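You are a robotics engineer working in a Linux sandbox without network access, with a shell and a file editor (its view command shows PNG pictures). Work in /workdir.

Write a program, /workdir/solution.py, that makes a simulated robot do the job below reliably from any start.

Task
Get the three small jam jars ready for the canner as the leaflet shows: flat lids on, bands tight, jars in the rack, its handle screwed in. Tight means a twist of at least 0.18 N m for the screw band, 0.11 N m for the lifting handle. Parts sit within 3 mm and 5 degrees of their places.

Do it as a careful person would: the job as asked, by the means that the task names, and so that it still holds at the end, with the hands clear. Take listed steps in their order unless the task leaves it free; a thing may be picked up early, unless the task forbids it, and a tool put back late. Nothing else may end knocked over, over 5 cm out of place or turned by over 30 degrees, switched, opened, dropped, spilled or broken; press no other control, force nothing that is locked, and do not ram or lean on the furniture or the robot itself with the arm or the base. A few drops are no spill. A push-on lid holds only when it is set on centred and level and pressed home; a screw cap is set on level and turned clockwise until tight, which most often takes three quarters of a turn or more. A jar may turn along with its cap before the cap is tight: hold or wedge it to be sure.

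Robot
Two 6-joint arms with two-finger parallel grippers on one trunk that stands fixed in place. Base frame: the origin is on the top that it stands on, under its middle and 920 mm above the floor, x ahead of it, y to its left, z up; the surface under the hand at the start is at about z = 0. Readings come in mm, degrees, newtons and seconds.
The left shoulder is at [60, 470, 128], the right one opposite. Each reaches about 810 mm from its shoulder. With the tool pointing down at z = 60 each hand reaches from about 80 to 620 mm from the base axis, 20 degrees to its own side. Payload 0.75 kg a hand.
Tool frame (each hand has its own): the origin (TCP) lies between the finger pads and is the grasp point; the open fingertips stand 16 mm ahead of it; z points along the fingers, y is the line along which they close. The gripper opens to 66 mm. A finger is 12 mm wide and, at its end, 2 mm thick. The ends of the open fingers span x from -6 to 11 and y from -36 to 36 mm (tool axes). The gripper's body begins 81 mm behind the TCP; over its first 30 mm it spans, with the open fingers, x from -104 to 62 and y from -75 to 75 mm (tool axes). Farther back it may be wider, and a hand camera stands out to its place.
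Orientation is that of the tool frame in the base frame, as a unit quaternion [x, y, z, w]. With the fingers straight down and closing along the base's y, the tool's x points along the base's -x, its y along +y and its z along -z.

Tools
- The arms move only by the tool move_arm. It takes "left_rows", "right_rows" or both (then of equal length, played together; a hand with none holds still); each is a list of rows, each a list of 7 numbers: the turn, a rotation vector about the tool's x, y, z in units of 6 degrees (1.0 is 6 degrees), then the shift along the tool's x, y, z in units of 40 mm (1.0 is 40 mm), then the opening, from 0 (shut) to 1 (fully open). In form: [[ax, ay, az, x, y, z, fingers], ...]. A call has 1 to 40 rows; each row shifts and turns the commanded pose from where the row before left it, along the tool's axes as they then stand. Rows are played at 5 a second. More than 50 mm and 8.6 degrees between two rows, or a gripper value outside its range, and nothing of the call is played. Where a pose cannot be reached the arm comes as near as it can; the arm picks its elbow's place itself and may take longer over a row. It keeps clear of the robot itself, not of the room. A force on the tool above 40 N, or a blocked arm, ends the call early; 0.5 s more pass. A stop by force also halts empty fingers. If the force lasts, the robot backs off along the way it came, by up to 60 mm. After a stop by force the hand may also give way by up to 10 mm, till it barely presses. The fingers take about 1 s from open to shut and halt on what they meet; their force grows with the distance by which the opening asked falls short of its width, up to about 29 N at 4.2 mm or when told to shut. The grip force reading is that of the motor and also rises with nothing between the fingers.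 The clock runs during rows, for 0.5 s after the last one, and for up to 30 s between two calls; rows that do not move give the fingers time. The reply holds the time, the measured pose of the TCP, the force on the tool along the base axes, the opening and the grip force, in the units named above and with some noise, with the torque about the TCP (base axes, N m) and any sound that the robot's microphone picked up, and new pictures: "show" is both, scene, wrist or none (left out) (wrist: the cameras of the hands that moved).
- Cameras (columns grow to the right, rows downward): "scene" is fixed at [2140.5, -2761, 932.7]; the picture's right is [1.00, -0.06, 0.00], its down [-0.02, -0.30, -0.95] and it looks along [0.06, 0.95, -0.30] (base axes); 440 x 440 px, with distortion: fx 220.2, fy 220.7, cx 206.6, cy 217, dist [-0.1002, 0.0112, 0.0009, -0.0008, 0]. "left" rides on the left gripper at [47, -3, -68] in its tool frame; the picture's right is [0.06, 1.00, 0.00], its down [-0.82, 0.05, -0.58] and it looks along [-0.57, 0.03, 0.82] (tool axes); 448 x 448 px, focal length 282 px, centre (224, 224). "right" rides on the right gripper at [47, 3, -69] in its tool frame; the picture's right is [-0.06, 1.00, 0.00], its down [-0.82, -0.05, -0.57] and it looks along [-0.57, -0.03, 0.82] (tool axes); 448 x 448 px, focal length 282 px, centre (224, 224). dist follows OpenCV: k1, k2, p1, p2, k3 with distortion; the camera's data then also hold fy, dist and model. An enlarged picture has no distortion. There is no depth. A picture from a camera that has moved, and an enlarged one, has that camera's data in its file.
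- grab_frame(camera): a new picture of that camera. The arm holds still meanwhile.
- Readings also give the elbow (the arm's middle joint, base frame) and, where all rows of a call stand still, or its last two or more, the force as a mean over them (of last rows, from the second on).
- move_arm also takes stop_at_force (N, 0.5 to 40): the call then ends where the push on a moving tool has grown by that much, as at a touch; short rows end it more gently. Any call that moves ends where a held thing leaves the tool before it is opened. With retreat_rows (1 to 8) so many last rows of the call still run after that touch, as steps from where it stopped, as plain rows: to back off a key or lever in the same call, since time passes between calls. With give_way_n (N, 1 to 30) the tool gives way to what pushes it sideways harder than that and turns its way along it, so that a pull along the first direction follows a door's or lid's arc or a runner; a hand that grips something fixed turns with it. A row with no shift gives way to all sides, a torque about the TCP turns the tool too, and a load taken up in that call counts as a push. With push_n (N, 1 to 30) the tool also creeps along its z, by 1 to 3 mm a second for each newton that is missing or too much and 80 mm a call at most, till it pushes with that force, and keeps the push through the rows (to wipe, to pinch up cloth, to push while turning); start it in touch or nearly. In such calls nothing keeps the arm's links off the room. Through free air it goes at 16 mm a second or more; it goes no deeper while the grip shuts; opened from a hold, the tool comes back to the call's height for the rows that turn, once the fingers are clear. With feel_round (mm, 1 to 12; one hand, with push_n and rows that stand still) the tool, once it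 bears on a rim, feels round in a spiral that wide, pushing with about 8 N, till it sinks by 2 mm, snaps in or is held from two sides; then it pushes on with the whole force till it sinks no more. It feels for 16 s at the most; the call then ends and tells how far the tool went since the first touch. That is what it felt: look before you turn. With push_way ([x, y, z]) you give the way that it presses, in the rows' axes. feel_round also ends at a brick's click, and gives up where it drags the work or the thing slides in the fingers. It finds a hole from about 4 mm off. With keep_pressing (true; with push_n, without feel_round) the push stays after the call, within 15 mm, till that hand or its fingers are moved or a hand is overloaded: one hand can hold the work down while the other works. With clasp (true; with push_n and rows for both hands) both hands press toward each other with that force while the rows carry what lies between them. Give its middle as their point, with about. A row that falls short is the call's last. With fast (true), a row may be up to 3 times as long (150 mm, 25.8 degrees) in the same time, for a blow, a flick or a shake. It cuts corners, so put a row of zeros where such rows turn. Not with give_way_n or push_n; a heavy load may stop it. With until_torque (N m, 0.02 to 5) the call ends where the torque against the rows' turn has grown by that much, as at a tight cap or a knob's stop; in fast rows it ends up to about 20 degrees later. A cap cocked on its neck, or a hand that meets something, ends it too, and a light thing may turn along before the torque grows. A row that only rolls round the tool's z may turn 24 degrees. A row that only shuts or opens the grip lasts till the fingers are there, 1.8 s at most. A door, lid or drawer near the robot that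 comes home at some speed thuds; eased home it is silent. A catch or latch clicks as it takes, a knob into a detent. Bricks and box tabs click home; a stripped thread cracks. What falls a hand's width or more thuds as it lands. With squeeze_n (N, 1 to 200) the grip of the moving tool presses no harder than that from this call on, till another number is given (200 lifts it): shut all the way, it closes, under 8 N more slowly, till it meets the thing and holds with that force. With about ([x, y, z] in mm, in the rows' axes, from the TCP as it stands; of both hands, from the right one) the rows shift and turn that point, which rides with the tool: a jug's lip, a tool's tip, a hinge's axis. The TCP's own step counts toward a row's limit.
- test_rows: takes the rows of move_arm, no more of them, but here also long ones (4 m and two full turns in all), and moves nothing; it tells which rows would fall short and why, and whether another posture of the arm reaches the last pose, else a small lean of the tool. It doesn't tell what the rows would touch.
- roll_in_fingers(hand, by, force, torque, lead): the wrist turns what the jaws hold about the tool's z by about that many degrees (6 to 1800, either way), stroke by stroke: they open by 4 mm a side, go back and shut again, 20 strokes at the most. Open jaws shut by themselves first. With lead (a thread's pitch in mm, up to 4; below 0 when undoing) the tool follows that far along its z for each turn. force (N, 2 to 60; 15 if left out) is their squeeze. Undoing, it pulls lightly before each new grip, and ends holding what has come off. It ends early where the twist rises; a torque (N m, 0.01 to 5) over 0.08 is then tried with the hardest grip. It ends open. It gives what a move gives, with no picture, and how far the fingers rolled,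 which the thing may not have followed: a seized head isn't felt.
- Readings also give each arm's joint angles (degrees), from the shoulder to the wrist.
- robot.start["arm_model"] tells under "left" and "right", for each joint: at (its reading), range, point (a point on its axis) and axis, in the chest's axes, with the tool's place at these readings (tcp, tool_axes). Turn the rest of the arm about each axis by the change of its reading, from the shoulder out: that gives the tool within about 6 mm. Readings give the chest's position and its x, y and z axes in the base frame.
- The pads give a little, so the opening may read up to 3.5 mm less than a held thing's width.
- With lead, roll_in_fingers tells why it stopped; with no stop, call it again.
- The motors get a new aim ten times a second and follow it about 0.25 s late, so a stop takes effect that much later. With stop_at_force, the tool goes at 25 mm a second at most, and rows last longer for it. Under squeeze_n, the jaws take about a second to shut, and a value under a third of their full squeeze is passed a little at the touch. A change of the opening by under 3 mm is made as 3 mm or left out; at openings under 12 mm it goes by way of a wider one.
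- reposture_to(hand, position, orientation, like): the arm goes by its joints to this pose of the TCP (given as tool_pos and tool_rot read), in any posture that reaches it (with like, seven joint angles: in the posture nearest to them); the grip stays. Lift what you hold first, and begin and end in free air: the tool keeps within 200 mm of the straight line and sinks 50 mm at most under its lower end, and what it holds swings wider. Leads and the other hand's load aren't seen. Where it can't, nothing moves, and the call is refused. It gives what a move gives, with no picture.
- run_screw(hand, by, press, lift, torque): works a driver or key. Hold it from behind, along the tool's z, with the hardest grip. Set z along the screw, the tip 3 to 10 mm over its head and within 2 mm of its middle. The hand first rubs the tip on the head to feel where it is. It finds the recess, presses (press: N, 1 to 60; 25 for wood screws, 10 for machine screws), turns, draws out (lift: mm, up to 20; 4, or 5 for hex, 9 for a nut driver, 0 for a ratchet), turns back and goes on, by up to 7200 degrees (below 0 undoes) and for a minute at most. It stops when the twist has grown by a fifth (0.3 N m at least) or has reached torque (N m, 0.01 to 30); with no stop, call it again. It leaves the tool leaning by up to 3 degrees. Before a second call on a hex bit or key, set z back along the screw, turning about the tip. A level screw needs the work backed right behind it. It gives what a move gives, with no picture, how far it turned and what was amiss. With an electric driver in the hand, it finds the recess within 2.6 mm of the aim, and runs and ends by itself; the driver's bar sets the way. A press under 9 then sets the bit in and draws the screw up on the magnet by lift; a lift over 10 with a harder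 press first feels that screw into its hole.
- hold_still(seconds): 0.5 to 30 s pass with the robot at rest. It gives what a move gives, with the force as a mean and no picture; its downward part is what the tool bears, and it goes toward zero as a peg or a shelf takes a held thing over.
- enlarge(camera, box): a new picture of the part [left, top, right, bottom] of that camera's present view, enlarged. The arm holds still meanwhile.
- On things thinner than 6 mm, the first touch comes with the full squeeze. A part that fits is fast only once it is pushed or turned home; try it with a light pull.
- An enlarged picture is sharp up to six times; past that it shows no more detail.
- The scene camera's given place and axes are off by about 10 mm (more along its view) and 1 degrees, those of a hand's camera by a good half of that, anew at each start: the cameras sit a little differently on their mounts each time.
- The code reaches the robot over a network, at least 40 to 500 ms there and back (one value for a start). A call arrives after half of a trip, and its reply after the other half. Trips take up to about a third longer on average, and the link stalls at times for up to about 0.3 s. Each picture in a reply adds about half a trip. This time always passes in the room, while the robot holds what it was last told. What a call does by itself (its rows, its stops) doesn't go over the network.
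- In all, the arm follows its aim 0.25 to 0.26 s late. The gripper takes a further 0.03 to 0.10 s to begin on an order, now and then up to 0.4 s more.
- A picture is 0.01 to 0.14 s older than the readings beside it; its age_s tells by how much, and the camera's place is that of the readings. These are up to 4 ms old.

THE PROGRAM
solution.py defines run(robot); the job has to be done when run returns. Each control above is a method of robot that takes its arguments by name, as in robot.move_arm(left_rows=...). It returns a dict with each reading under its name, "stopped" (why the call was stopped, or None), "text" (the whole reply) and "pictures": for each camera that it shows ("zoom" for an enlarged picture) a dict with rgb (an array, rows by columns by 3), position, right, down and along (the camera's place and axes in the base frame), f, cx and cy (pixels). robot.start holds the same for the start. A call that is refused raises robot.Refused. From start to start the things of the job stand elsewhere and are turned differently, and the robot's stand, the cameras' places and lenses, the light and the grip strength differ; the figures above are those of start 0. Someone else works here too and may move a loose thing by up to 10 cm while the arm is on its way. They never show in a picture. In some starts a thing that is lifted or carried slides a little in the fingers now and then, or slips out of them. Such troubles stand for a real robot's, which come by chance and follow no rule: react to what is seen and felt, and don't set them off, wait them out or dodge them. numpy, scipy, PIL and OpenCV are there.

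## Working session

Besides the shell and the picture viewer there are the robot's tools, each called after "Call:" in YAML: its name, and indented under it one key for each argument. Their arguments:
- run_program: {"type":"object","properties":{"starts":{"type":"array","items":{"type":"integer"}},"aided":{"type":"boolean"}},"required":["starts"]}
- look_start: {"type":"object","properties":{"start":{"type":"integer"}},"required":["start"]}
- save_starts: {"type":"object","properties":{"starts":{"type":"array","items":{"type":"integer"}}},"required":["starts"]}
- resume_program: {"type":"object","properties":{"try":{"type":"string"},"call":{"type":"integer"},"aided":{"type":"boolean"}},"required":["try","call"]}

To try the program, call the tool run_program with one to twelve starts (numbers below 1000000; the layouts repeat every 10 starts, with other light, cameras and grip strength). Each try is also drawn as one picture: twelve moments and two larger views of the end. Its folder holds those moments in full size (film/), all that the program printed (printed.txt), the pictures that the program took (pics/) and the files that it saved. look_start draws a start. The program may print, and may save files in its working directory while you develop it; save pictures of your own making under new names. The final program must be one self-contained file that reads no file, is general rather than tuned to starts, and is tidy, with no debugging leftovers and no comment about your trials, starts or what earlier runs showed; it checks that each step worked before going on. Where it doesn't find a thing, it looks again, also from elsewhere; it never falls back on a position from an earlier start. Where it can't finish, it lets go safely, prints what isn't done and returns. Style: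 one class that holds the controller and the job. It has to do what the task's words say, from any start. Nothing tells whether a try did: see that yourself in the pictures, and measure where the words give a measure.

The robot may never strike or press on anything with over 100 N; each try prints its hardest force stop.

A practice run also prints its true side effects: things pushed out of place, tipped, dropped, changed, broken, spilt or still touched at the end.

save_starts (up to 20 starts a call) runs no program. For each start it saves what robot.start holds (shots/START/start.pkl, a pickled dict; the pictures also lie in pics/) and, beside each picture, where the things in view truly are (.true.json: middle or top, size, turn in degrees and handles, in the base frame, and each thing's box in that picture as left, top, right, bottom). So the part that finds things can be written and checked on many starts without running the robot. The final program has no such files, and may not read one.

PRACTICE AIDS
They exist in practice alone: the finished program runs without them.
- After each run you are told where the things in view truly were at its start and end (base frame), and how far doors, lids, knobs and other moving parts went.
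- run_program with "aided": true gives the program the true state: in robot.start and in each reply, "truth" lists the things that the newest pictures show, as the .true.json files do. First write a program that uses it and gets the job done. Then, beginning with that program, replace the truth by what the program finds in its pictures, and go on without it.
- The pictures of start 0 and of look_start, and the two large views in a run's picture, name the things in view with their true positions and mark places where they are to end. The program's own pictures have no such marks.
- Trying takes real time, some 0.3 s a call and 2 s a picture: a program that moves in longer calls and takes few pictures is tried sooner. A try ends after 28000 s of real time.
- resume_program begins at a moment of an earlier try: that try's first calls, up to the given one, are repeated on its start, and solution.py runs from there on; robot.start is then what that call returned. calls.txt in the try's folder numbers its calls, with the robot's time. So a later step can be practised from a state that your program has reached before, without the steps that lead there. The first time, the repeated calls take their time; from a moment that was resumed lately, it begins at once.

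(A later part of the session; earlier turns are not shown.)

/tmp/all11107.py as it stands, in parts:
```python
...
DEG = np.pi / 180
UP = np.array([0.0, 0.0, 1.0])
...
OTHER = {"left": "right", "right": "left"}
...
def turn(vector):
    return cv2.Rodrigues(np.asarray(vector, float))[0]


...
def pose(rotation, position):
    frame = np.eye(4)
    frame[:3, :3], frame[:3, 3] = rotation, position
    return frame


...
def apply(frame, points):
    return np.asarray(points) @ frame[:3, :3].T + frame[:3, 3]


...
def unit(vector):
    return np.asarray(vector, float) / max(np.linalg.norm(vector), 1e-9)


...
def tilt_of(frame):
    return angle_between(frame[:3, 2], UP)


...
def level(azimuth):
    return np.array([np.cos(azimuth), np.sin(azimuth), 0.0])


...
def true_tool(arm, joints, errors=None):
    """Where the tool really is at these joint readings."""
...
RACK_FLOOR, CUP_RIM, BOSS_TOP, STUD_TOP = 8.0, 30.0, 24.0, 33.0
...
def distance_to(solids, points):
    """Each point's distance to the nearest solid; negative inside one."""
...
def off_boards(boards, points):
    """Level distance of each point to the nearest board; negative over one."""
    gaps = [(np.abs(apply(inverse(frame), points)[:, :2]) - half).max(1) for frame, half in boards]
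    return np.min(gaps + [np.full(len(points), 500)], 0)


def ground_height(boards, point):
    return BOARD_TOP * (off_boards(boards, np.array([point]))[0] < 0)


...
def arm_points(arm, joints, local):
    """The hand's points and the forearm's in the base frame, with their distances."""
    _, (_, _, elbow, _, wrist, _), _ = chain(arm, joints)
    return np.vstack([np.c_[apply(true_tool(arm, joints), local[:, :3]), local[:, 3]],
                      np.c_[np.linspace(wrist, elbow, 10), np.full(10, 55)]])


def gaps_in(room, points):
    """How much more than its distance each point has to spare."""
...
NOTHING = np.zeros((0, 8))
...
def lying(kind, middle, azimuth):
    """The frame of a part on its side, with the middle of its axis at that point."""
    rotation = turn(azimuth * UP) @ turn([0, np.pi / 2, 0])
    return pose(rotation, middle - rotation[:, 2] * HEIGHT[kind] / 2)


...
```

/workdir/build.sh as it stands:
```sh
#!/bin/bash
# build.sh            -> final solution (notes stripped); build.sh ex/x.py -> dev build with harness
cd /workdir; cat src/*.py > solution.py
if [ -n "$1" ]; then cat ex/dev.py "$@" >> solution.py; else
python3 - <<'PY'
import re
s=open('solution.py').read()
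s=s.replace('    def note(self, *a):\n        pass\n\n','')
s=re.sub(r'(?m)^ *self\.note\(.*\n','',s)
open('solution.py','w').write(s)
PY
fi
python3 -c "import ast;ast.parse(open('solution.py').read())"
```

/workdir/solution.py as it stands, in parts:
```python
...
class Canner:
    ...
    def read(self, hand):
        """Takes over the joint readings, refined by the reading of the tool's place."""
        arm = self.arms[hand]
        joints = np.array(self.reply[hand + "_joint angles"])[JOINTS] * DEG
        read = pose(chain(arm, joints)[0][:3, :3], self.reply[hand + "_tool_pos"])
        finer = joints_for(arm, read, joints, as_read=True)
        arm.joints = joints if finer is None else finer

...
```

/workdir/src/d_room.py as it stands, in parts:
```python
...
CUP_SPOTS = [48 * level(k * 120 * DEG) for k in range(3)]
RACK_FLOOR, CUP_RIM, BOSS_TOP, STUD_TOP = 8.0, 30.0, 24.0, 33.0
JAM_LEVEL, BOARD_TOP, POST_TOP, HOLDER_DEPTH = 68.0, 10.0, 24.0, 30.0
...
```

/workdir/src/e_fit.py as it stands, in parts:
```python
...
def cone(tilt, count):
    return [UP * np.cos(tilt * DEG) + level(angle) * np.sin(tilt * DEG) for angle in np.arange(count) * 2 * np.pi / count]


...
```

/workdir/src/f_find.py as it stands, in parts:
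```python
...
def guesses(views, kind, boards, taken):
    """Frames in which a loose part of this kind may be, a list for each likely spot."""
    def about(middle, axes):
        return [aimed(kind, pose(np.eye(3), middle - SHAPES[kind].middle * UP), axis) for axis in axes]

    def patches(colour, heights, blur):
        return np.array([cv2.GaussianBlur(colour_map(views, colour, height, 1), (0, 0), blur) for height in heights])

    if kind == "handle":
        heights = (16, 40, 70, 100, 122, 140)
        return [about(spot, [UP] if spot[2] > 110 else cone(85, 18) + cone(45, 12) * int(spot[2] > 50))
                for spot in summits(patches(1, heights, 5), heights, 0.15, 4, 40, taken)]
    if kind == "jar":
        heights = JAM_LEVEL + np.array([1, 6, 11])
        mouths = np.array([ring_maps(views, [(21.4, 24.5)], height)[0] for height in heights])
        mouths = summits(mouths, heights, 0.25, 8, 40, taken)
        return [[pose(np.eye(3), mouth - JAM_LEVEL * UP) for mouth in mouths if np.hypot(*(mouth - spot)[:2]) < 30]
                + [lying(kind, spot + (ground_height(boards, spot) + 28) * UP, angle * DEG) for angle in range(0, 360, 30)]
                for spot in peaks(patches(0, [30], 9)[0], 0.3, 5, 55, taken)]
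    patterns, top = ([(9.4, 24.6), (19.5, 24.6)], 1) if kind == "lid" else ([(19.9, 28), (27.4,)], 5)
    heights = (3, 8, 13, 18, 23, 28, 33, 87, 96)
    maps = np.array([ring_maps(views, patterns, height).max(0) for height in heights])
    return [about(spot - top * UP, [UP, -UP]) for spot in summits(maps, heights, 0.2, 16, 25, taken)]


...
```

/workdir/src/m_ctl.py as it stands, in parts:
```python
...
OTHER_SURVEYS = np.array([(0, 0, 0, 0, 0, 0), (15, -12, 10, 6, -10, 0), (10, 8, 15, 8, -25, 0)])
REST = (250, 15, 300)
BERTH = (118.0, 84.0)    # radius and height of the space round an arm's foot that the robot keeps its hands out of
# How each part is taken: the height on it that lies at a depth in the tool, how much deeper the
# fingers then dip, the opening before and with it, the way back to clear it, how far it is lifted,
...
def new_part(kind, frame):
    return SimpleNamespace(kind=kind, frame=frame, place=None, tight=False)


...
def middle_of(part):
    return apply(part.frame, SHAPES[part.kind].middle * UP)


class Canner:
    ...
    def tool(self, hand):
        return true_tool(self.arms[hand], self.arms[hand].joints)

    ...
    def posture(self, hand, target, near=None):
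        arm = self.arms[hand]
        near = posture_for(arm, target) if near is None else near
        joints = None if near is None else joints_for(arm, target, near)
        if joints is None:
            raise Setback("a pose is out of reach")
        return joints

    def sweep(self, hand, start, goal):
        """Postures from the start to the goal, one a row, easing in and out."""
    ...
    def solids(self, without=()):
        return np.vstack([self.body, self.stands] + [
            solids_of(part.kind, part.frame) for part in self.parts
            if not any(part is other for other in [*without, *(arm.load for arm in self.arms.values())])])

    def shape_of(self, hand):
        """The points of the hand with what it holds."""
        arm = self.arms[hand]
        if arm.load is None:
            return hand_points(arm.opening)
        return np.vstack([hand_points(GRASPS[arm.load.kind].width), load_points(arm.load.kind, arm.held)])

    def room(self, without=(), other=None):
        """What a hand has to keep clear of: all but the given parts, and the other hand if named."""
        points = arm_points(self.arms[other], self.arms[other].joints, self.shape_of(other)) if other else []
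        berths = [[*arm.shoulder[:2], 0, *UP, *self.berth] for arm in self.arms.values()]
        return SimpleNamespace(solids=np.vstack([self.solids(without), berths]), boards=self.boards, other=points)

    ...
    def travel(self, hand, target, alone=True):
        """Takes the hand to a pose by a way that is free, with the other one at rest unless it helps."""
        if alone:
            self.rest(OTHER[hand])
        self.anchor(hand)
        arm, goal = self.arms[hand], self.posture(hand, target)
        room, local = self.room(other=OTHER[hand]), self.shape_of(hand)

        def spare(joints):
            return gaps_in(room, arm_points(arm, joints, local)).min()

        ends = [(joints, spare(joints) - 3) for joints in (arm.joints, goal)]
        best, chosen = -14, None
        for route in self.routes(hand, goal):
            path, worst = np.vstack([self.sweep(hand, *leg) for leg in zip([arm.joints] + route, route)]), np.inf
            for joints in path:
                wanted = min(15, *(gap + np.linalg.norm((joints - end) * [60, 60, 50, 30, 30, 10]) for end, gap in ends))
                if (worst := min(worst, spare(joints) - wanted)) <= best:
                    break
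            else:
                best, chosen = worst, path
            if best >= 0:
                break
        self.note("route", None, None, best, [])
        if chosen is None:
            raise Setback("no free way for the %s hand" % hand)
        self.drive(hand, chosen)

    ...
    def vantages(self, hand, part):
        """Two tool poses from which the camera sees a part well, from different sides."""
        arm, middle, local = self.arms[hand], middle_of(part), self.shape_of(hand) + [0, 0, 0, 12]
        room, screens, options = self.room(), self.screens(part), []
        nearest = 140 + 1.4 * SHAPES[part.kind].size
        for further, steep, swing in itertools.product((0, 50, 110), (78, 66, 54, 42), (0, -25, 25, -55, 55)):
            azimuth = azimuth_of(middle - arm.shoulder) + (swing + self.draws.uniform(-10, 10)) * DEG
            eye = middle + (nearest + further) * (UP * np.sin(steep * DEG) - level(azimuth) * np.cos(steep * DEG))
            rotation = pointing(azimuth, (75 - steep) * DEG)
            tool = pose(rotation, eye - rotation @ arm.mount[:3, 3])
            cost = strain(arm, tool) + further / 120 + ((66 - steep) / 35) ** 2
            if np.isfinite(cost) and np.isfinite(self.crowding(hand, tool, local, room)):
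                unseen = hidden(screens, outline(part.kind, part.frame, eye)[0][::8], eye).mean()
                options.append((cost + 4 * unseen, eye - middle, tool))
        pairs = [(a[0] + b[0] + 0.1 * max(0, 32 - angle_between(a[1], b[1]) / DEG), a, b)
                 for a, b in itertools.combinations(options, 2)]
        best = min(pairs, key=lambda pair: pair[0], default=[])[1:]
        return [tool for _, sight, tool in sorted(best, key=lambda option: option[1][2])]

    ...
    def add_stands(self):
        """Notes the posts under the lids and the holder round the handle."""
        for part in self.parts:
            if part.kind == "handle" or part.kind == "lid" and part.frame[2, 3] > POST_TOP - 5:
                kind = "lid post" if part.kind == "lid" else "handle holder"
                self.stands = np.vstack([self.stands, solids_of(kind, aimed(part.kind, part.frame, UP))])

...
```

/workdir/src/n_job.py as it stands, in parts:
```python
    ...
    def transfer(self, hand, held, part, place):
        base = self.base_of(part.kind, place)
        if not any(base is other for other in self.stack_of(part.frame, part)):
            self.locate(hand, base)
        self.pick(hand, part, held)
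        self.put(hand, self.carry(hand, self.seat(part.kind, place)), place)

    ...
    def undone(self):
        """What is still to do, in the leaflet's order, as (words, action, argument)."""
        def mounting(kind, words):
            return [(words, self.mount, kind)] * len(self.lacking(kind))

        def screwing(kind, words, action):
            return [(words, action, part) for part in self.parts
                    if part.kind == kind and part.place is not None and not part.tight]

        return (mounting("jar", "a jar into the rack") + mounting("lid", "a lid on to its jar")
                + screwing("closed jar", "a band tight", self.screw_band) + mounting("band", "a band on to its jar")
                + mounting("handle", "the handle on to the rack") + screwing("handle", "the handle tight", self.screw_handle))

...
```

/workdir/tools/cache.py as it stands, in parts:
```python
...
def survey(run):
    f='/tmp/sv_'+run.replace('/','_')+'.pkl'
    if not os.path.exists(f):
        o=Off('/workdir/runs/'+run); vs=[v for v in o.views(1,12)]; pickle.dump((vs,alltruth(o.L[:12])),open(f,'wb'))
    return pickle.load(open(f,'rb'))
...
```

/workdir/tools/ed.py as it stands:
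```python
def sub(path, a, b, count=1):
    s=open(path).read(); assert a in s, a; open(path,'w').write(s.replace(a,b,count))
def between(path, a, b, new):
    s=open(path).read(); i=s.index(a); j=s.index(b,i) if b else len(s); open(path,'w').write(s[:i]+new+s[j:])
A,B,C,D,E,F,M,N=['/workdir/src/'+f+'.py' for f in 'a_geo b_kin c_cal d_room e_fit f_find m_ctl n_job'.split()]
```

```bash
cd /workdir; cat src/a_geo.py src/b_kin.py src/c_cal.py
```

```text
"""Gets three jam jars ready for the canner: jars into the rack, lids, bands, lifting handle."""
import contextlib
import itertools
from types import SimpleNamespace

import cv2
import numpy as np
from scipy.spatial.distance import cdist
from scipy.spatial.transform import Rotation

# Lengths are in mm, angles in radians; a pose is a 4 x 4 matrix in the base frame.
DEG = np.pi / 180
UP = np.array([0.0, 0.0, 1.0])
HANDS = ("left", "right")
OTHER = {"left": "right", "right": "left"}
FULL_OPENING = 66.0


# ---------------------------------------------------------------- geometry

def turn(vector):
    return cv2.Rodrigues(np.asarray(vector, float))[0]


def turn_vector(rotation):
    return Rotation.from_matrix(rotation).as_rotvec()


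def pose(rotation, position):
    frame = np.eye(4)
    frame[:3, :3], frame[:3, 3] = rotation, position
    return frame


def inverse(frame):
    return pose(frame[:3, :3].T, -frame[:3, :3].T @ frame[:3, 3])


def apply(frame, points):
    return np.asarray(points) @ frame[:3, :3].T + frame[:3, 3]


def shifted(frame, offset):
    return pose(frame[:3, :3], frame[:3, 3] + offset)


def nudged(frame, step):
    """The frame shifted by step[:3] and turned about its own origin by step[3:] (base axes)."""
    return pose(turn(step[3:]) @ frame[:3, :3], frame[:3, 3] + step[:3])


def difference(frame, reference):
    return np.r_[frame[:3, 3] - reference[:3, 3], turn_vector(frame[:3, :3] @ reference[:3, :3].T)]


def swung(frame, point, vector):
    """The frame turned about an axis through a point."""
    rotation = turn(vector)
    return pose(rotation, point - rotation @ point) @ frame


def unit(vector):
    return np.asarray(vector, float) / max(np.linalg.norm(vector), 1e-9)


def wrap(angle):
    return (angle + np.pi) % (2 * np.pi) - np.pi


def angle_between(a, b):
    return np.arctan2(np.linalg.norm(np.cross(a, b)), np.dot(a, b))


def tilt_of(frame):
    return angle_between(frame[:3, 2], UP)


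def turn_between(a, b):
    """Rotation vector of the shortest turn that takes direction a to direction b."""
    return unit(np.cross(a, b)) * angle_between(a, b)


def level(azimuth):
    return np.array([np.cos(azimuth), np.sin(azimuth), 0.0])


def azimuth_of(vector):
    return np.arctan2(vector[1], vector[0])


def pointing(azimuth, lean=0.0, roll=0.0):
    """Fingers down, leaning out towards the azimuth; unrolled, the camera looks that way too."""
    return turn([0, 0, azimuth]) @ turn([0, -lean, 0]) @ np.diag([-1.0, 1, -1]) @ turn([0, 0, roll])


# ---------------------------------------------------------------- arm kinematics

JOINTS = [0, 1, 3, 4, 5, 6]
# An arm's errors: joint offsets, place of its foot, camera mount, sag of three joints by gravity.
OFFSETS, FOOT, MOUNT, SAG = slice(0, 6), slice(6, 12), slice(12, 18), slice(18, 21)
ERROR_SPREAD = np.r_[np.array([1.5, 1, 1, 5, 2.5, 1.5]) * DEG, [4, 4, 1.5], [0.3 * DEG] * 3,
                     [6, 6, 6], [1.5 * DEG] * 3, [0.4 * DEG] * 3]


def new_arm(start, hand):
    model = start["arm_model"][hand]
    chest = pose(Rotation.from_matrix(np.transpose(start["chest axes"])).as_matrix(),
                 start["chest position"])
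    axes = np.array(model["axis"])[JOINTS] @ chest[:3, :3].T
    tool_axes = Rotation.from_matrix(np.transpose(model["tool_axes"])).as_matrix()
    arm = SimpleNamespace(
        at=np.array(model["at"])[JOINTS] * DEG, limits=np.array(model["range"])[JOINTS] * DEG,
        points=apply(chest, np.array(model["point"])[JOINTS]),
        axes=axes / np.linalg.norm(axes, axis=1)[:, None],
        tool=chest @ pose(tool_axes, model["tcp"]), errors=np.zeros(len(ERROR_SPREAD)))
    arm.shoulder = arm.points[1]
    arm.mount = inverse(arm.tool) @ stated_camera(start["pictures"][hand])
    arm.lens, arm.frame_size = lens_of(start["pictures"][hand]), len(start["pictures"][hand]["rgb"])
    return arm


def chain(arm, joints):
    """Pose of the tool, and a point on and the direction of each joint's axis."""
    frame, points, axes = np.eye(4), [], []
    for point, axis, angle in zip(arm.points, arm.axes, joints - arm.at):
        points.append(frame[:3, :3] @ point + frame[:3, 3])
        axes.append(frame[:3, :3] @ axis)
        rotation = turn(axis * angle)
        frame = frame @ pose(rotation, point - rotation @ point)
    return frame @ arm.tool, np.array(points), np.array(axes)


def gravity_levers(arm, joints):
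    """How far the hand's weight acts from each joint's axis, in forearm lengths."""
    tool, points, axes = chain(arm, joints)
    return np.cross(axes, apply(tool, [0, 0, -110]) - points)[:, 2] / 300


def true_tool(arm, joints, errors=None):
    """Where the tool really is at these joint readings."""
    errors = arm.errors if errors is None else errors
    bent = joints + errors[OFFSETS]
    bent[[1, 2, 4]] += errors[SAG] * gravity_levers(arm, joints)[[1, 2, 4]]
    tool = swung(chain(arm, bent)[0], arm.shoulder, errors[FOOT][3:])
    return shifted(tool, errors[FOOT][:3])


def true_mount(arm, errors=None):
    return nudged(arm.mount, (arm.errors if errors is None else errors)[MOUNT])


def joints_for(arm, target, guess, as_read=False):
    """Joint readings that put the tool at the target, or None where it is out of reach."""
    joints = np.array(guess, float)
    weights = np.array([1, 1, 1, 200, 200, 200.0])
    for _ in range(40):
        tool, points, axes = chain(arm, joints)
        miss = weights * difference(target, tool if as_read else true_tool(arm, joints))
        if np.abs(miss).max() < 0.02:
            return joints
        slope = weights[:, None] * np.vstack([np.cross(axes, tool[:3, 3] - points).T, axes.T])
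        step = np.linalg.solve(slope.T @ slope + 9 * np.eye(6), slope.T @ miss)
        joints = np.clip(joints + step * min(1, 0.4 / np.abs(step).max()), *arm.limits.T)
    return None


def posture_for(arm, target):
    """Rough joint readings for a tool pose, with elbow up and wrist bent down, or None."""
    elbow, wrist = arm.points[2] - arm.shoulder, arm.points[4] - arm.shoulder
    wanted = apply(target @ inverse(arm.tool), arm.points[4]) - arm.shoulder
    upper, fore = np.linalg.norm(elbow), np.linalg.norm(wrist - elbow)
    if not 150 < np.linalg.norm(wanted) < upper + fore - 8:
        return None

    def angles(reach):
        span = np.linalg.norm(reach)
        rise = np.arcsin(reach[2] / span) + np.arccos((upper ** 2 + span ** 2 - fore ** 2) / (2 * upper * span))
        return np.array([azimuth_of(reach), rise, np.arccos((upper ** 2 + fore ** 2 - span ** 2) / (2 * upper * fore))])

    joints = np.r_[wrap(arm.at[:3] + angles(wrist) - angles(wanted)), 0, 0, 0]
    joints[0] = wrap(arm.at[0] + arm.axes[0, 2] * (azimuth_of(wanted) - azimuth_of(wrist)))
    straight, _, axes = chain(arm, joints)
    basis = np.c_[axes[3], axes[4], np.cross(axes[3], axes[4])]
    rest = basis.T @ target[:3, :3] @ straight[:3, :3].T @ basis
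    joints[3:] = (np.arctan2(rest[1, 0], -rest[2, 0]), np.arccos(np.clip(rest[0, 0], -1, 1)),
                  np.arctan2(rest[0, 1], rest[0, 2]) * np.sign(axes[3] @ axes[5]))
    return joints - arm.errors[OFFSETS]


def strain(arm, target):
    """How awkward a tool pose is for the arm; infinite where it cannot be worked in."""
    joints = posture_for(arm, target)
    if joints is None:
        return np.inf
    spare = np.minimum(joints - arm.limits[:, 0], arm.limits[:, 1] - joints).min()
    if spare < 5 * DEG or joints[4] < 15 * DEG or abs(joints[3]) > 135 * DEG:
        return np.inf
    return (np.exp(-spare / (10 * DEG)) + np.exp((25 * DEG - joints[2]) / (9 * DEG))
            + np.exp((15 * DEG - joints[4]) / (12 * DEG)) + 0.3 * joints[3] ** 2 + 0.03 * joints[5] ** 2)


def in_rows(arm, start, path):
    """The postures of a path, with more put in where a step is too long for one row."""
    postures = []
    for before, after in zip([start, *path], path):
        change = difference(chain(arm, after)[0], chain(arm, before)[0])
        count = 1 + int(max(np.linalg.norm(change[:3]) / 44, np.linalg.norm(change[3:]) / (8 * DEG)))
        postures += list(np.linspace(before, after, count + 1)[1:])
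    return postures


def downwards(arm):
    """Change of the joint commands that adds a straight push down, for a mm of the tool's way."""
    tool, points, axes = chain(arm, arm.joints)
    levers = np.cross(axes, tool[:3, 3] - points)[:, 2]
    return -levers / (levers @ levers)


def clockwise(arm):
    """The joint motion that rolls a tool that points down clockwise, seen from above."""
    return np.eye(6)[5] * np.sign(arm.axes[5] @ arm.tool[:3, 2])


# ---------------------------------------------------------------- cameras and self-calibration

MAP_CORNER, MAP_SIZE = np.array([-200.0, -620.0]), (780, 1240)    # the top, at 1 pixel a mm


def stated_camera(picture):
    axes = np.transpose([picture["right"], picture["down"], picture["along"]])
    return pose(Rotation.from_matrix(axes).as_matrix(), picture["position"])


def lens_of(picture):
    return np.array([[picture["f"], 0, picture["cx"] - 0.5], [0, picture["f"], picture["cy"] - 0.5], [0, 0, 1]])


def project(view, points):
    local = apply(inverse(view.camera), points) @ view.lens.T
    return local[..., :2] / np.maximum(local[..., 2:], 1e-3)


def rays(view, pixels):
    pixels = np.asarray(pixels, float)
    flat = np.concatenate([pixels, np.ones(pixels.shape[:-1] + (1,))], -1)
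    return flat @ np.linalg.inv(view.lens).T @ view.camera[:3, :3].T


def on_plane(view, pixels, height):
    ray, eye = rays(view, pixels), view.camera[:3, 3]
    return eye + ray * (height - eye[2]) / ray[..., 2:]


def from_above(view, image, height, corner, size, scale=1.0):
    """The image as a map of the level plane at that height: columns along x, rows along y."""
    to_camera = inverse(view.camera)[:3] @ np.array(
        [[scale, 0, corner[0]], [0, scale, corner[1]], [0, 0, height], [0, 0, 1]])
    flat = cv2.warpPerspective(image, view.lens @ to_camera, size,
                               flags=cv2.INTER_LINEAR | cv2.WARP_INVERSE_MAP)
    depth = (to_camera[2, 0] * np.arange(size[0]) + to_camera[2, 2]
             + to_camera[2, 1] * np.arange(size[1])[:, None])
    flat[depth <= 0] = 0
    return flat


def speckle_map(view):
    """The top's grain as this view shows it from above, and where that is usable."""
    grey = cv2.cvtColor(view.rgb, cv2.COLOR_RGB2GRAY).astype(np.float32)
    lit = cv2.GaussianBlur(grey, (0, 0), 2) > 0.3 * np.percentile(grey, 75)
    lit = cv2.erode(lit.astype(np.uint8), np.ones((7, 7)), borderValue=0)
    flat = from_above(view, np.log(grey + 10), 0, MAP_CORNER, MAP_SIZE)
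    flat = cv2.GaussianBlur(flat, (0, 0), 0.8) - cv2.GaussianBlur(flat, (0, 0), 4)
    flat /= np.sqrt(cv2.GaussianBlur(flat * flat, (0, 0), 6)) + 0.01
    near = np.zeros(MAP_SIZE[::-1], np.uint8)
    eye = view.camera[:3, 3]
    cv2.circle(near, tuple(int(c) for c in eye[:2] - MAP_CORNER), int(1.25 * eye[2]), 1, -1)
    usable = cv2.erode(from_above(view, lit, 0, MAP_CORNER, MAP_SIZE) & near, np.ones((21, 21)))
    return np.clip(128 + 45 * flat, 0, 255).astype(np.uint8), usable


def grain_matches(views, rough):
    """Pixel pairs that show the same spot of the top: by features if rough, else by tracking."""
    maps = [speckle_map(view) for view in views]
    if rough:
        sift = cv2.SIFT_create(2000)
        features = [sift.detectAndCompute(*flat) for flat in maps]
    matches = []
    for i, j in zip(*np.tril_indices(len(views), -1)):
        common = (maps[i][1] & maps[j][1])[::16, ::16]
        if common.sum() < (40 if rough else 15):
            continue
        if rough:
            a, b = feature_pairs(features[i], features[j])
        else:
            a = 16 * np.argwhere(common)[::1 + common.sum() // 120, ::-1].astype(np.float32)
            b, found, misfit = cv2.calcOpticalFlowPyrLK(maps[i][0], maps[j][0], a.copy(), None,
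                                                        winSize=(23, 23), maxLevel=0)
            good = (found[:, 0] > 0) & (misfit[:, 0] < 26) & (np.linalg.norm(a - b, axis=1) < 2.5)
            a, b = a[good], b[good]
        if len(a) >= 10:
            matches.append((i, j, *(project(views[k], np.c_[p + MAP_CORNER, np.zeros(len(p))])
                                    for k, p in ((i, a), (j, b)))))
    return matches


def feature_pairs(first, second):
    if min(len(first[0]), len(second[0])) < 15:
        return [], []
    pairs = np.array([first[0][best.queryIdx].pt + second[0][best.trainIdx].pt for best, other
                      in cv2.BFMatcher().knnMatch(first[1], second[1], k=2)
                      if best.distance < 0.8 * other.distance]).reshape(-1, 4)
    pairs = pairs[np.linalg.norm(pairs[:, :2] - pairs[:, 2:], axis=1) < 130]
    if len(pairs) < 15:
        return [], []
    mapping, agree = cv2.findHomography(pairs[:, :2], pairs[:, 2:], cv2.RANSAC, 1.5)
    if mapping is None or agree.sum() < 15:
        return [], []
    pairs = pairs[agree[:, 0] > 0]
    pairs = pairs[::1 + len(pairs) // 60]
    return pairs[:, :2], pairs[:, 2:]


def transfer(first, second, pixels):
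    """Where spots of the top in the first view fall in the second, and the slope of that
    against a nudge of either camera."""
    spots = on_plane(first, pixels, 0)
    ray, sight = spots - first.camera[:3, 3], spots - second.camera[:3, 3]
    to_image = second.lens @ second.camera[:3, :3].T
    image = sight @ to_image.T
    seen = image[:, :2] / image[:, 2:]
    by_spot = (to_image[:2] - seen[:, :, None] * to_image[2]) / image[:, 2, None, None]
    by_eye = by_spot.copy()
    by_eye[:, :, 2] -= np.einsum("nak,nk->na", by_spot, ray) / ray[:, 2:]
    return seen, np.concatenate([by_eye, np.cross(ray[:, None], by_eye),
                                 -by_spot, -np.cross(sight[:, None], by_spot)], 2)


def adjust(arms, views, matches, tolerances):
    """Fits both arms' errors, and a little slack for each view, to the matches.
    Returns for each view how many of its matches agree."""
    count, size = len(views), len(ERROR_SPREAD)
    spread = np.r_[ERROR_SPREAD, ERROR_SPREAD, np.tile([0.15] * 3 + [0.025 * DEG] * 3, count)]
    state = np.r_[arms["left"].errors, arms["right"].errors, np.zeros(6 * count)]
    for tolerance in tolerances:
        chain_rule = np.c_[np.zeros((6 * count, 2 * size)), np.eye(6 * count)]
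        for k, view in enumerate(views):
            arm, first = arms[view.hand], size * HANDS.index(view.hand)
            tried = state[first:first + size] + np.vstack([np.zeros(size), 0.01 * np.diag(ERROR_SPREAD)])
            cameras = [true_tool(arm, view.joints, e) @ true_mount(arm, e) for e in tried]
            chain_rule[6 * k:6 * k + 6, first:first + size] = np.transpose(
                [difference(camera, cameras[0]) for camera in cameras[1:]]) / (0.01 * ERROR_SPREAD)
            view.camera = nudged(cameras[0], state[2 * size + 6 * k:][:6])
        normal, pull, support = np.zeros((6 * count, 6 * count)), np.zeros(6 * count), np.zeros(count)
        for i, j, first_pixels, second_pixels in matches:
            seen, slope = transfer(views[i], views[j], first_pixels)
            miss = seen - second_pixels
            distance = np.linalg.norm(miss, axis=1)
            weighted = slope * (6 / (1 + (distance / tolerance) ** 2) ** 2)[:, None, None]
            both = np.r_[6 * i:6 * i + 6, 6 * j:6 * j + 6]
            normal[np.ix_(both, both)] += weighted.reshape(-1, 12).T @ slope.reshape(-1, 12)
            pull[both] += weighted.reshape(-1, 12).T @ miss.ravel()
            support[[i, j]] += np.sum(distance < 0.6)
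        state -= np.linalg.solve(chain_rule.T @ normal @ chain_rule + np.diag(spread ** -2),
                                 chain_rule.T @ pull + state / spread ** 2)
    arms["left"].errors, arms["right"].errors = state[:size], state[size:2 * size]
    return support
```

```bash
cd /workdir && ./build.sh && cat > tools/lint.py <<'E'
import ast,collections,re
s=open('/workdir/solution.py').read(); t=ast.parse(s)
for i,l in enumerate(s.split('\n'),1):
    if len(l)>120: print('long',i,len(l),l.strip()[:60])
    if l!=l.rstrip(): print('trailing',i)
loads=collections.Counter(n.id for n in ast.walk(t) if isinstance(n,ast.Name) and isinstance(n.ctx,ast.Load))
attrs=collections.Counter(n.attr for n in ast.walk(t) if isinstance(n,ast.Attribute) and isinstance(n.ctx,ast.Load))
for n in t.body:
    if isinstance(n,ast.FunctionDef) and not loads[n.name]: print('unused def',n.name)
    if isinstance(n,ast.Assign):
        for x in ast.walk(n):
            if isinstance(x,ast.Name) and isinstance(x.ctx,ast.Store) and not loads[x.id]: print('unused',x.id)
    if isinstance(n,(ast.Import,ast.ImportFrom)):
        for a in n.names:
            if not loads[(a.asname or a.name).split('.')[0]]: print('unused import',a.name)
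    if isinstance(n,ast.ClassDef):
        for m in n.body:
            if isinstance(m,ast.FunctionDef) and not attrs[m.name] and m.name!='__init__': print('unused method',m.name)
for f in ast.walk(t):
    if isinstance(f,ast.FunctionDef):
        L={n.id for n in ast.walk(f) if isinstance(n,ast.Name) and isinstance(n.ctx,ast.Load)}
        S={n.id for n in ast.walk(f) if isinstance(n,ast.Name) and isinstance(n.ctx,ast.Store)}|{a.arg for a in f.args.args}
        if u:=S-L-{'_','self'}: print('unused local',f.name,u)
for n in ast.walk(t):
    if isinstance(n,ast.Attribute) and isinstance(n.ctx,ast.Store) and not attrs[n.attr]: print('unused attr',n.attr)
print(len(s.split('\n')),'lines')
E
python3 tools/lint.py
```

```text
long 641 122 return [UP * np.cos(tilt * DEG) + level(angle) * np.sin(tilt
long 826 123 + [lying(kind, spot + (ground_height(boards, spot) + 28) * U
long 1199 121 wanted = min(15, *(gap + np.linalg.norm((joints - end) * [60
long 1845 126 + mounting("handle", "the handle on to the rack") + screwing
unused STUD_TOP
unused local vantages {'sight'}
1916 lines
```

```bash
cd /workdir/tools && cat cov.py cache.py && cat > /tmp/q11.py <<'E'
from cache import *
for k in range(40,50):
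    vs,T=survey('014_start%d'%k); print(k,'base',)
    for nm in ('canning rack','jam board','band board','lifting handle','small jam jar','screw band','flat lid','canning rack leaflet'):
        print('   ',nm[-8:],*['(%d,%d,%d y%d t%d)'%(*t['centre'],t.get('turn',t.get('yaw',0)),t.get('tilt',0)) for t in T if t['name']==nm],end=' ')
    print()
print(T[0])
E
OMP_NUM_THREADS=1 PYTHONPATH=.:$PYTHONPATH python3 /tmp/q11.py
```

```text
# planner coverage: parts moved by up to 10 cm or dropped round the rack
from cache import *
import time
from multiprocessing import Pool
class Plan(Canner):
    def pick(s,*a): raise StopIteration
def job(run):
    o=Off('../runs/014_start'+run); c=o.c; c.__class__=Plan; o.at(11); rng=np.random.default_rng(int(run)+int(os.environ.get('SEED',0))); out=[]
    for mode in os.environ.get('MODES','jar,lying,band,lid').split(','):
        kind='jar' if mode=='lying' else mode; n=0; bad=[]; ind=0
        while n<14:
            c.parts,c.boards,c.stands=pickle.load(open('/tmp/stock%s.pkl'%run,'rb')); c.rack=c.parts[0]
            for k in KINDS[:KINDS.index(kind)]:
                for pl,p in enumerate(c.loose(k)[:3]): p.frame=c.seat(k,pl); p.place=pl
            L=c.loose(kind); p=L[rng.integers(len(L))]; m=middle_of(p)*[1,1,0]
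            if kind=='lid' or mode=='lying' and rng.random()<.5: m=m+rng.random()*(c.rack.frame[:3,3]-m)
            m=m+100*np.sqrt(rng.random())*level(rng.uniform(0,6.3))
            if abs(off_boards(c.boards,m[None])[0])<25 or not(-35<m[0]<430): continue
            m[2]=ground_height(c.boards,m)
            if distance_to(c.solids([p]),(m+5*UP)[None])[0]<(50 if mode=='lying' else 31): continue
            p.frame=lying('jar',m+28*UP,rng.uniform(0,6.3)) if mode=='lying' else pose(np.eye(3),m); n+=1
            if any(c.plan_transfer(p,p.frame,c.seat(kind,pl)) for pl in CUPS): continue
            try:
                (c.hand_over if kind in DISCS else c.shunt)(p,c.seat(kind,0))
                names=[q.kind for q in c.parts if q is not p]+['stand','body']
                d=[distance_to(solids_of(q.kind,q.frame),(m+5*UP)[None])[0] for q in c.parts if q is not p]+[distance_to(x,(m+5*UP)[None])[0] for x in(c.stands,c.body)]
                bad.append('%s %s%.0f'%(m[:2].round().astype(int).tolist(),names[np.argmin(d)],min(d)))
            except StopIteration: ind+=1
        out.append('%s(%d) %s'%(mode,ind,' '.join(bad)))
    return run+' '+'; '.join(out)
if __name__=='__main__':
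    for o in Pool(2).imap(job,sys.argv[1:],1): print(o,flush=True)
from off import *
import os
def survey(run):
    f='/tmp/sv_'+run.replace('/','_')+'.pkl'
    if not os.path.exists(f):
        o=Off('/workdir/runs/'+run); vs=[v for v in o.views(1,12)]; pickle.dump((vs,alltruth(o.L[:12])),open(f,'wb'))
    return pickle.load(open(f,'rb'))
RUNS=['014_start%d'%s for s in range(40,50)]
KIND={'small jam jar':'jar','flat lid':'lid','screw band':'band','lifting handle':'handle','canning rack':'rack'}
40 base
    ing rack (157,-18,17 y93 t0)     am board (187,-243,20 y97 t0)     nd board (166,200,12 y96 t0)     g handle (145,-188,75 y97 t0)      jam jar (327,-220,38 y-46 t0) (158,-287,48 y97 t0) (20,-191,38 y45 t0)     rew band (197,326,13 y17 t11) (103,284,18 y68 t0) (-19,265,8 y78 t0)     flat lid (256,160,26 y96 t0) (171,151,26 y96 t0) (87,142,26 y96 t0)      leaflet (-184,146,133 y91 t0) 
41 base
    ing rack (260,-73,17 y-99 t0)     am board (236,150,20 y-90 t0)     nd board (256,-285,12 y-90 t0)     g handle (271,90,75 y-90 t0)      jam jar (191,231,48 y150 t0) (271,190,48 y-90 t0) (88,168,38 y146 t0)     rew band (263,-420,8 y165 t0) (348,-311,18 y59 t0) (145,-344,18 y-47 t0)     flat lid (171,-235,26 y-90 t0) (256,-235,26 y-90 t0) (341,-235,26 y-90 t0)      leaflet (575,-245,133 y-86 t0) 
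42 base
    ing rack (144,-30,17 y90 t0)     am board (161,-232,20 y91 t0)     nd board (110,191,12 y80 t0)     g handle (125,-173,75 y91 t0)      jam jar (28,-249,38 y-146 t0) (208,-364,38 y-101 t0) (126,-273,48 y91 t0)     rew band (207,302,8 y92 t0) (29,334,8 y-145 t0) (-12,234,16 y-95 t17)     flat lid (185,127,26 y80 t0) (102,141,26 y80 t0) (18,156,26 y80 t0)      leaflet (-169,137,133 y88 t0) 
43 base
    ing rack (261,-69,17 y-93 t0)     am board (236,150,20 y-90 t0)     nd board (284,-325,12 y-88 t0)     g handle (271,90,75 y-90 t0)      jam jar (244,280,42 y-140 t12) (271,190,48 y-90 t0) (87,159,38 y55 t0)     rew band (418,-451,8 y11 t0) (405,-113,8 y150 t0) (184,-356,18 y-96 t0)     flat lid (282,-275,26 y-88 t0) (367,-273,26 y-88 t0) (197,-278,26 y-88 t0)      leaflet (578,-264,133 y-88 t0) 
44 base
    ing rack (271,-65,17 y-90 t0)     am board (208,151,20 y-99 t0)     nd board (254,-301,12 y-76 t0)     g handle (234,86,75 y-99 t0)      jam jar (256,275,42 y34 t12) (249,185,48 y-99 t0) (65,88,41 y180 t8)     rew band (222,-343,18 y18 t0) (316,-382,18 y68 t0) (194,-454,8 y-114 t0)     flat lid (242,-252,26 y-76 t0) (325,-232,26 y-76 t0) (160,-272,26 y-76 t0)      leaflet (572,-278,133 y-85 t0) 
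45 base
    ing rack (256,-70,17 y-90 t0)     am board (202,150,20 y-93 t0)     nd board (256,-285,12 y-90 t0)     g handle (234,88,75 y-93 t0)      jam jar (239,188,48 y-93 t0) (82,133,44 y40 t18) (119,-48,38 y53 t0)     rew band (360,-416,8 y7 t0) (399,-140,8 y147 t0) (125,-348,15 y-146 t15)     flat lid (256,-235,26 y-90 t0) (341,-235,26 y-90 t0) (171,-235,26 y-90 t0)      leaflet (574,-265,133 y-93 t0) 
46 base
    ing rack (151,-44,17 y90 t0)     am board (160,-247,20 y90 t0)     nd board (130,169,12 y91 t0)     g handle (126,-186,75 y90 t0)      jam jar (205,-414,28 y173 t90) (125,-286,48 y90 t0) (290,-15,38 y-79 t0)     rew band (255,252,14 y91 t13) (57,293,8 y105 t0) (-14,196,13 y-42 t11)     flat lid (216,120,26 y91 t0) (131,119,26 y91 t0) (46,118,26 y91 t0)      leaflet (-187,164,133 y91 t0) 
47 base
    ing rack (150,-32,17 y90 t0)     am board (189,-237,20 y89 t0)     nd board (164,219,12 y108 t0)     g handle (155,-176,75 y89 t0)      jam jar (272,-366,43 y-97 t13) (153,-276,48 y89 t0) (317,-105,38 y82 t0)     rew band (262,282,18 y121 t0) (127,323,14 y-125 t14) (12,206,12 y-12 t10)     flat lid (260,198,26 y108 t0) (179,171,26 y108 t0) (99,145,26 y108 t0)      leaflet (-168,150,133 y88 t0) 
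48 base
    ing rack (237,-77,17 y-88 t0)     am board (241,140,20 y-88 t0)     nd board (256,-285,12 y-90 t0)     g handle (278,81,75 y-88 t0)      jam jar (79,188,38 y29 t0) (274,181,48 y-88 t0) (106,-32,38 y179 t0)     rew band (382,-421,8 y113 t0) (209,-415,8 y146 t0) (256,-330,18 y-90 t0)     flat lid (341,-235,26 y-90 t0) (171,-235,26 y-90 t0) (256,-235,26 y-90 t0)      leaflet (555,-242,133 y-84 t0) 
49 base
    ing rack (280,-28,17 y-91 t0)     am board (216,198,20 y-100 t0)     nd board (250,-257,12 y-96 t0)     g handle (239,133,75 y-100 t0)      jam jar (180,293,48 y2 t0) (257,231,48 y-100 t0) (47,190,27 y76 t90)     rew band (397,-316,8 y-19 t0) (178,-341,18 y-136 t0) (265,-391,8 y-159 t0)     flat lid (339,-215,26 y-96 t0) (254,-207,26 y-96 t0) (170,-198,26 y-96 t0)      leaflet (580,-227,133 y-92 t0) 
{'name': 'canning rack', 'centre': [280.0, -28.0, 17.0], 'size': [170.0, 170.0, 33.0], 'yaw': -91.0, 'tilt': 0, 'foot_top_z': [0.0, 33.0]}
```

```bash
cd /workdir/tools && cat > /tmp/e4.py <<'E'
from ed import *
sub(D,'RACK_FLOOR, CUP_RIM, BOSS_TOP, STUD_TOP = 8.0, 30.0, 24.0, 33.0','RACK_FLOOR, CUP_RIM, BOSS_TOP = 8.0, 30.0, 24.0')
sub(E,'''    return [UP * np.cos(tilt * DEG) + level(angle) * np.sin(tilt * DEG) for angle in np.arange(count) * 2 * np.pi / count]''',
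'''    """Directions all round at this tilt from the vertical, in degrees."""
    return [UP * np.cos(tilt * DEG) + level(k * 2 * np.pi / count) * np.sin(tilt * DEG) for k in range(count)]''')
sub(F,'''                + [lying(kind, spot + (ground_height(boards, spot) + 28) * UP, angle * DEG) for angle in range(0, 360, 30)]''',
'''                + [lying(kind, spot + (ground_height(boards, spot) + 28) * UP, k * 30 * DEG) for k in range(12)]''')
sub(M,'''                wanted = min(15, *(gap + np.linalg.norm((joints - end) * [60, 60, 50, 30, 30, 10]) for end, gap in ends))''',
'''                wanted = min(15, *(gap + np.linalg.norm((joints - end) * EASING) for end, gap in ends))''')
sub(M,'''REST = (250, 15, 300)
''','''REST = (250, 15, 300)
EASING = (60, 60, 50, 30, 30, 10)    # how fast a way has to gain room from its ends, in mm for a radian of each joint
''')
sub(M,'return [tool for _, sight, tool in sorted','return [tool for _, _, tool in sorted')
sub(N,'''                + mounting("handle", "the handle on to the rack") + screwing("handle", "the handle tight", self.screw_handle))''',
'''                + mounting("handle", "the handle on to the rack")
                + screwing("handle", "the handle tight", self.screw_handle))''')
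sub(C,'def transfer(first, second, pixels):','def carried_over(first, second, pixels):')
sub(C,'seen, slope = transfer(views','seen, slope = carried_over(views')
E
PYTHONPATH=.:$PYTHONPATH python3 /tmp/e4.py; cat > gen.py <<'E'
# dry run of the whole job on random layouts: python3 gen.py FIRST LAST
import sys,io,contextlib
ARGS=sys.argv[1:]; sys.argv=sys.argv[:1]
from fake import *
from multiprocessing import Pool
def layout(c,seed):
    rng=np.random.default_rng(seed); A=seed%2==0
    W=pose(turn(np.pi*UP),[406,-102,0]) if A else np.eye(4)
    def fr(x,y,s,a): return W@pose(turn((-90+rng.uniform(-a,a))*DEG*UP),np.r_[np.array([x,y])+rng.uniform(-s,s,2),0])
    while True:
        R,J,B=fr(256,-70,40,20),fr(236,150,50,20),fr(256,-285,50,20)
        c.boards=[(B,np.array([95.,120])),(J,np.array([100.,100]))]
        ring=np.array([R[:3,3]+87*level(a) for a in np.arange(0,6.3,.2)]); feet=np.array([p+r*level(a) for a in np.arange(0,6.3,.2) for p,r in ((np.zeros(3),58),(np.array([60,470,0]),108),(np.array([60,-470,0]),108))])
        if off_boards(c.boards,np.vstack([ring,feet])).min()>0 and np.linalg.norm(R[:2,3])>143: break
    c.rack=new_part('rack',R@pose(turn(90*DEG*UP),np.zeros(3))); up=lambda F,p:pose(np.eye(3),apply(F,p))
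    c.parts=[c.rack,new_part('handle',up(J,[60,35,10])),new_part('jar',up(J,[-40,35,10]))]+[new_part('lid',up(B,[-50,y,24])) for y in(-85,0,85)]
    c.stands=NOTHING; c.add_stands()
    for kind,F,home in [('jar',J,[-40,-35,0]),('jar',J,[40,-35,0])]+[('band',B,[45,y,0]) for y in(-75,0,75)]:
        while True:
            m=apply(F,home)+200*np.sqrt(rng.random())*level(rng.uniform(0,6.3)); ly=kind=='jar' and rng.random()<.15
            if not(-20<m[0]<425 and abs(m[1])<455): continue
            off=off_boards(c.boards,m[None])[0]
            if distance_to(c.solids(),np.array([m+5*UP,m+20*UP])).min()<(28+GAP+12*ly): continue
            if ly:
                if abs(off)<45: continue
                f=lying('jar',m+(28+10*(off<0))*UP,rng.uniform(0,6.3))
            elif 0<off<27:
                g=unit([off_boards(c.boards,(m+d)[None])[0]-off for d in np.eye(3)*[1,1,0]]); t=np.arctan(10/(28+off))
                f=pose(turn(t*np.cross(UP,g)),m+28*np.sin(t)*UP)
            else: f=pose(np.eye(3),m+10*(off<0)*UP)
            c.parts.append(new_part(kind,f)); break
GAP=float(os.environ.get('GAP',20))
def setup(seed):
    o=Off('../runs/014_start4%d'%(seed//2%10)); c=o.c; c.__class__=Dry; c.rows=c.calls=c.pics=0; o.at(11)
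    for a in c.arms.values(): a.command=a.joints
    layout(c,seed); return c
def job(seed):
    c=setup(seed); buf=io.StringIO(); err=''
    with contextlib.redirect_stdout(buf):
        try:
            for _ in range(30):
                if st:=c.undone(): st[0][1](st[0][2])
        except Exception as e:
            err='FAIL %s | %s | %s'%(e,' '.join(l.split()[-1] for l in traceback.format_exc().split('\n') if l.startswith('  File'))[4:],[(p.kind,middle_of(p)[:2].round().tolist(),round(tilt_of(p.frame)/DEG)) for p in c.parts[1:] if p.place is None and p.kind in st[0][0]])
    t=buf.getvalue(); rt=[int(x.split()[0]) for x in t.split('route')[1:]]
    return '%d rack%s sh%d rt%s %s'%(seed,c.rack.frame[:2,3].round(),t.count('shunted'),min(rt+[0]),err or ('LEFT' if c.undone() else ''))
if __name__=='__main__':
    seeds=range(int(ARGS[0]),int(ARGS[1])) if len(ARGS)==2 and int(ARGS[1])>int(ARGS[0]) else map(int,ARGS)
    for o in Pool(2).imap(job,seeds,1): print(o,flush=True)
E
time OMP_NUM_THREADS=1 OPENBLAS_NUM_THREADS=1 timeout 570 python3 gen.py 0 20
```

```text
0 rack[172.  -2.] sh0 rt0 
1 rack[237. -50.] sh0 rt0 
2 rack[166. -57.] sh0 rt0 
3 rack[235. -46.] sh0 rt0 
4 rack[160. -32.] sh0 rt-4 
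5 rack[268. -91.] sh0 rt0 
6 rack[163. -22.] sh0 rt0 
7 rack[288. -48.] sh0 rt0 
8 rack[171. -13.] sh0 rt0 
9 rack[239. -62.] sh0 rt0 
10 rack[163. -46.] sh0 rt0 
11 rack[263. -85.] sh0 rt0 
12 rack[165. -47.] sh0 rt0 
13 rack[284. -45.] sh1 rt0 
14 rack[166. -29.] sh0 rt0 
15 rack[292. -84.] sh0 rt0 
16 rack[156.   0.] sh0 rt0 
17 rack[229. -65.] sh0 rt0 
18 rack[141. -36.] sh0 rt0 
19 rack[290. -88.] sh0 rt0 
real	7m15.813s
user	13m29.422s
sys	0m0.280s
```

```bash
cd /workdir/tools && OMP_NUM_THREADS=1 OPENBLAS_NUM_THREADS=1 python3 gen.py 20 140 > /tmp/gen1.txt 2>&1; grep -c . /tmp/gen1.txt; grep -vE "sh[01] rt(0|-[0-4]) $" /tmp/gen1.txt
```

```text
Still running in the background as job /tmp/bash_jobs.1000/3fcdeeb5e8d1 (pid 11199).
```

```bash
cat /tmp/bash_jobs.1000/3fcdeeb5e8d1/stdout; grep -c "sh1" /tmp/gen1.txt
```

```text
120
29 rack[279. -61.] sh0 rt-14 FAIL no free way for the left hand | screw_band tighten_aloft rest travel | [('band', [131.0, -251.0], 0), ('band', [240.0, -354.0], 0)]
31 rack[283. -38.] sh0 rt-14 FAIL no free way for the left hand | screw_band tighten_aloft travel | [('band', [350.0, -333.0], 0)]
37 rack[284. -54.] sh0 rt-14 FAIL no free way for the left hand | screw_band tighten_aloft rest travel | [('band', [403.0, -428.0], 0)]
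43 rack[287. -59.] sh0 rt-14 FAIL no free way for the left hand | screw_band tighten_aloft rest travel | [('band', [319.0, -418.0], 14)]
63 rack[295. -94.] sh0 rt-11 
105 rack[279. -51.] sh0 rt-14 FAIL no free way for the left hand | screw_band tighten_aloft travel | [('band', [248.0, -417.0], 0)]
113 rack[289. -42.] sh0 rt-14 FAIL no free way for the left hand | screw_band tighten_aloft travel | [('band', [232.0, -437.0], 0)]
117 rack[285. -85.] sh0 rt-13 
6
```

```bash
cd /workdir/tools && cat > /tmp/q12.py <<'E'
import sys; S=sys.argv[1:]; sys.argv=sys.argv[:1]
from gen import *
def trav(s,hand,target,alone=True):
    try: Canner.travel(s,hand,target,alone)
    except Setback:
        arm=s.arms[hand]; goal=s.posture(hand,target); room,local=s.room(other=OTHER[hand]),s.shape_of(hand)
        P=lambda *a:print(*a,file=sys.stderr)
        P('from',(arm.joints/DEG).round(),s.tool(hand)[:3,3].round(),'to',(goal/DEG).round(),target[:3,3].round(),'z',target[:3,2].round(2),'other',s.tool(OTHER[hand])[:3,3].round(),'handle',[p.frame[:3,3].round() for p in s.parts if p.kind=='handle'])
        for q in s.sweep(hand,arm.joints,goal)[::3]:
            pts=arm_points(arm,q,local); g=gaps_in(room,pts); k=g.argmin(); r2=SimpleNamespace(solids=room.solids,boards=room.boards,other=[])
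            P('   ',true_tool(arm,q)[:3,3].round(),'%.0f'%g[k],local[k,:3].round() if k<len(local) else 'arm',pts[k,:3].round(),'w/o other %.0f'%gaps_in(r2,pts).min())
        raise
Dry.travel=trav
for x in S: print(job(int(x)))
E
(OMP_NUM_THREADS=1 PYTHONPATH=.:$PYTHONPATH python3 /tmp/q12.py 29 > /tmp/o1 2>&1 &  OMP_NUM_THREADS=1 PYTHONPATH=.:$PYTHONPATH python3 /tmp/q12.py 31 > /tmp/o2 2>&1; wait); cat /tmp/o1 /tmp/o2
```

```text
from [ 97.  22. 108. -92.  75. 130.] [195.  10. 158.] to [ 15. -19.  95.  -2. 104.   2.] [302. 405. 300.] z [ 0.  0. -1.] other [263. -15. 205.] handle [array([325., 118.,  10.])]
    [196.  11. 159.] 4 arm [ 10.  74. 193.] w/o other 4
    [221.  27. 166.] 2 [-104.  -17.  -95.] [145.  24. 286.] w/o other 15
    [266.  65. 178.] -8 [-104.  -33. -110.] [184.  23. 302.] w/o other 44
    [316. 126. 193.] -11 [ -86.  -50. -125.] [241.  37. 303.] w/o other 32
    [350. 201. 206.] 5 arm [200. 118. 311.] w/o other 46
    [362. 274. 220.] 60 arm [260. 170. 358.] w/o other 83
    [354. 331. 235.] 128 [-104.  -50.  -95.] [432. 236. 321.] w/o other 128
    [338. 369. 255.] 136 [-104.  -50.  -95.] [429. 283. 336.] w/o other 136
    [321. 390. 275.] 151 [-104.   50.  -95.] [428. 407. 377.] w/o other 151
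    [308. 401. 291.] 162 [-104.   50.  -95.] [420. 421. 388.] w/o other 162
    [302. 405. 299.] 168 [-104.   50.  -95.] [415. 426. 394.] w/o other 168
29 rack[279. -61.] sh0 rt-14 FAIL no free way for the left hand | screw_band tighten_aloft rest trav travel | [('band', [131.0, -251.0], 0), ('band', [240.0, -354.0], 0)]
from [ 15. -19.  96.  -0. 106.   0.] [301. 405. 300.] to [ 92.  41.  69. -80.  91. 110.] [240. -54. 181.] z [ 0.98  0.   -0.17] other [329. -54. 224.] handle [array([285., 100.,  10.])]
    [302. 405. 300.] 169 [-104.   50.  -95.] [415. 426. 395.] w/o other 169
    [311. 400. 295.] 160 [-104.   50.  -95.] [424. 420. 392.] w/o other 160
    [331. 385. 286.] 144 [-104.   50.  -95.] [439. 401. 388.] w/o other 144
    [357. 355. 274.] 126 [-104.  -50.  -95.] [447. 269. 356.] w/o other 126
    [381. 306. 259.] 108 [-104.  -50.  -95.] [462. 213. 344.] w/o other 108
    [393. 237. 244.] 71 arm [308. 139. 395.] w/o other 114
    [384. 154. 228.] 4 arm [256.  61. 349.] w/o other 65
    [352.  74. 213.] -20 [-104.  -50. -125.] [315. -32. 342.] w/o other 47
    [306.   8. 199.] -9 [ -86.  -50. -140.] [214. -77. 315.] w/o other 59
    [264. -34. 187.] 8 [-104.  -33.  -95.] [197. -78. 308.] w/o other 26
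    [242. -53. 182.] 3 arm [ 48.  10. 238.] w/o other 3
31 rack[283. -38.] sh0 rt-14 FAIL no free way for the left hand | screw_band tighten_aloft trav travel | [('band', [350.0, -333.0], 0)]
```

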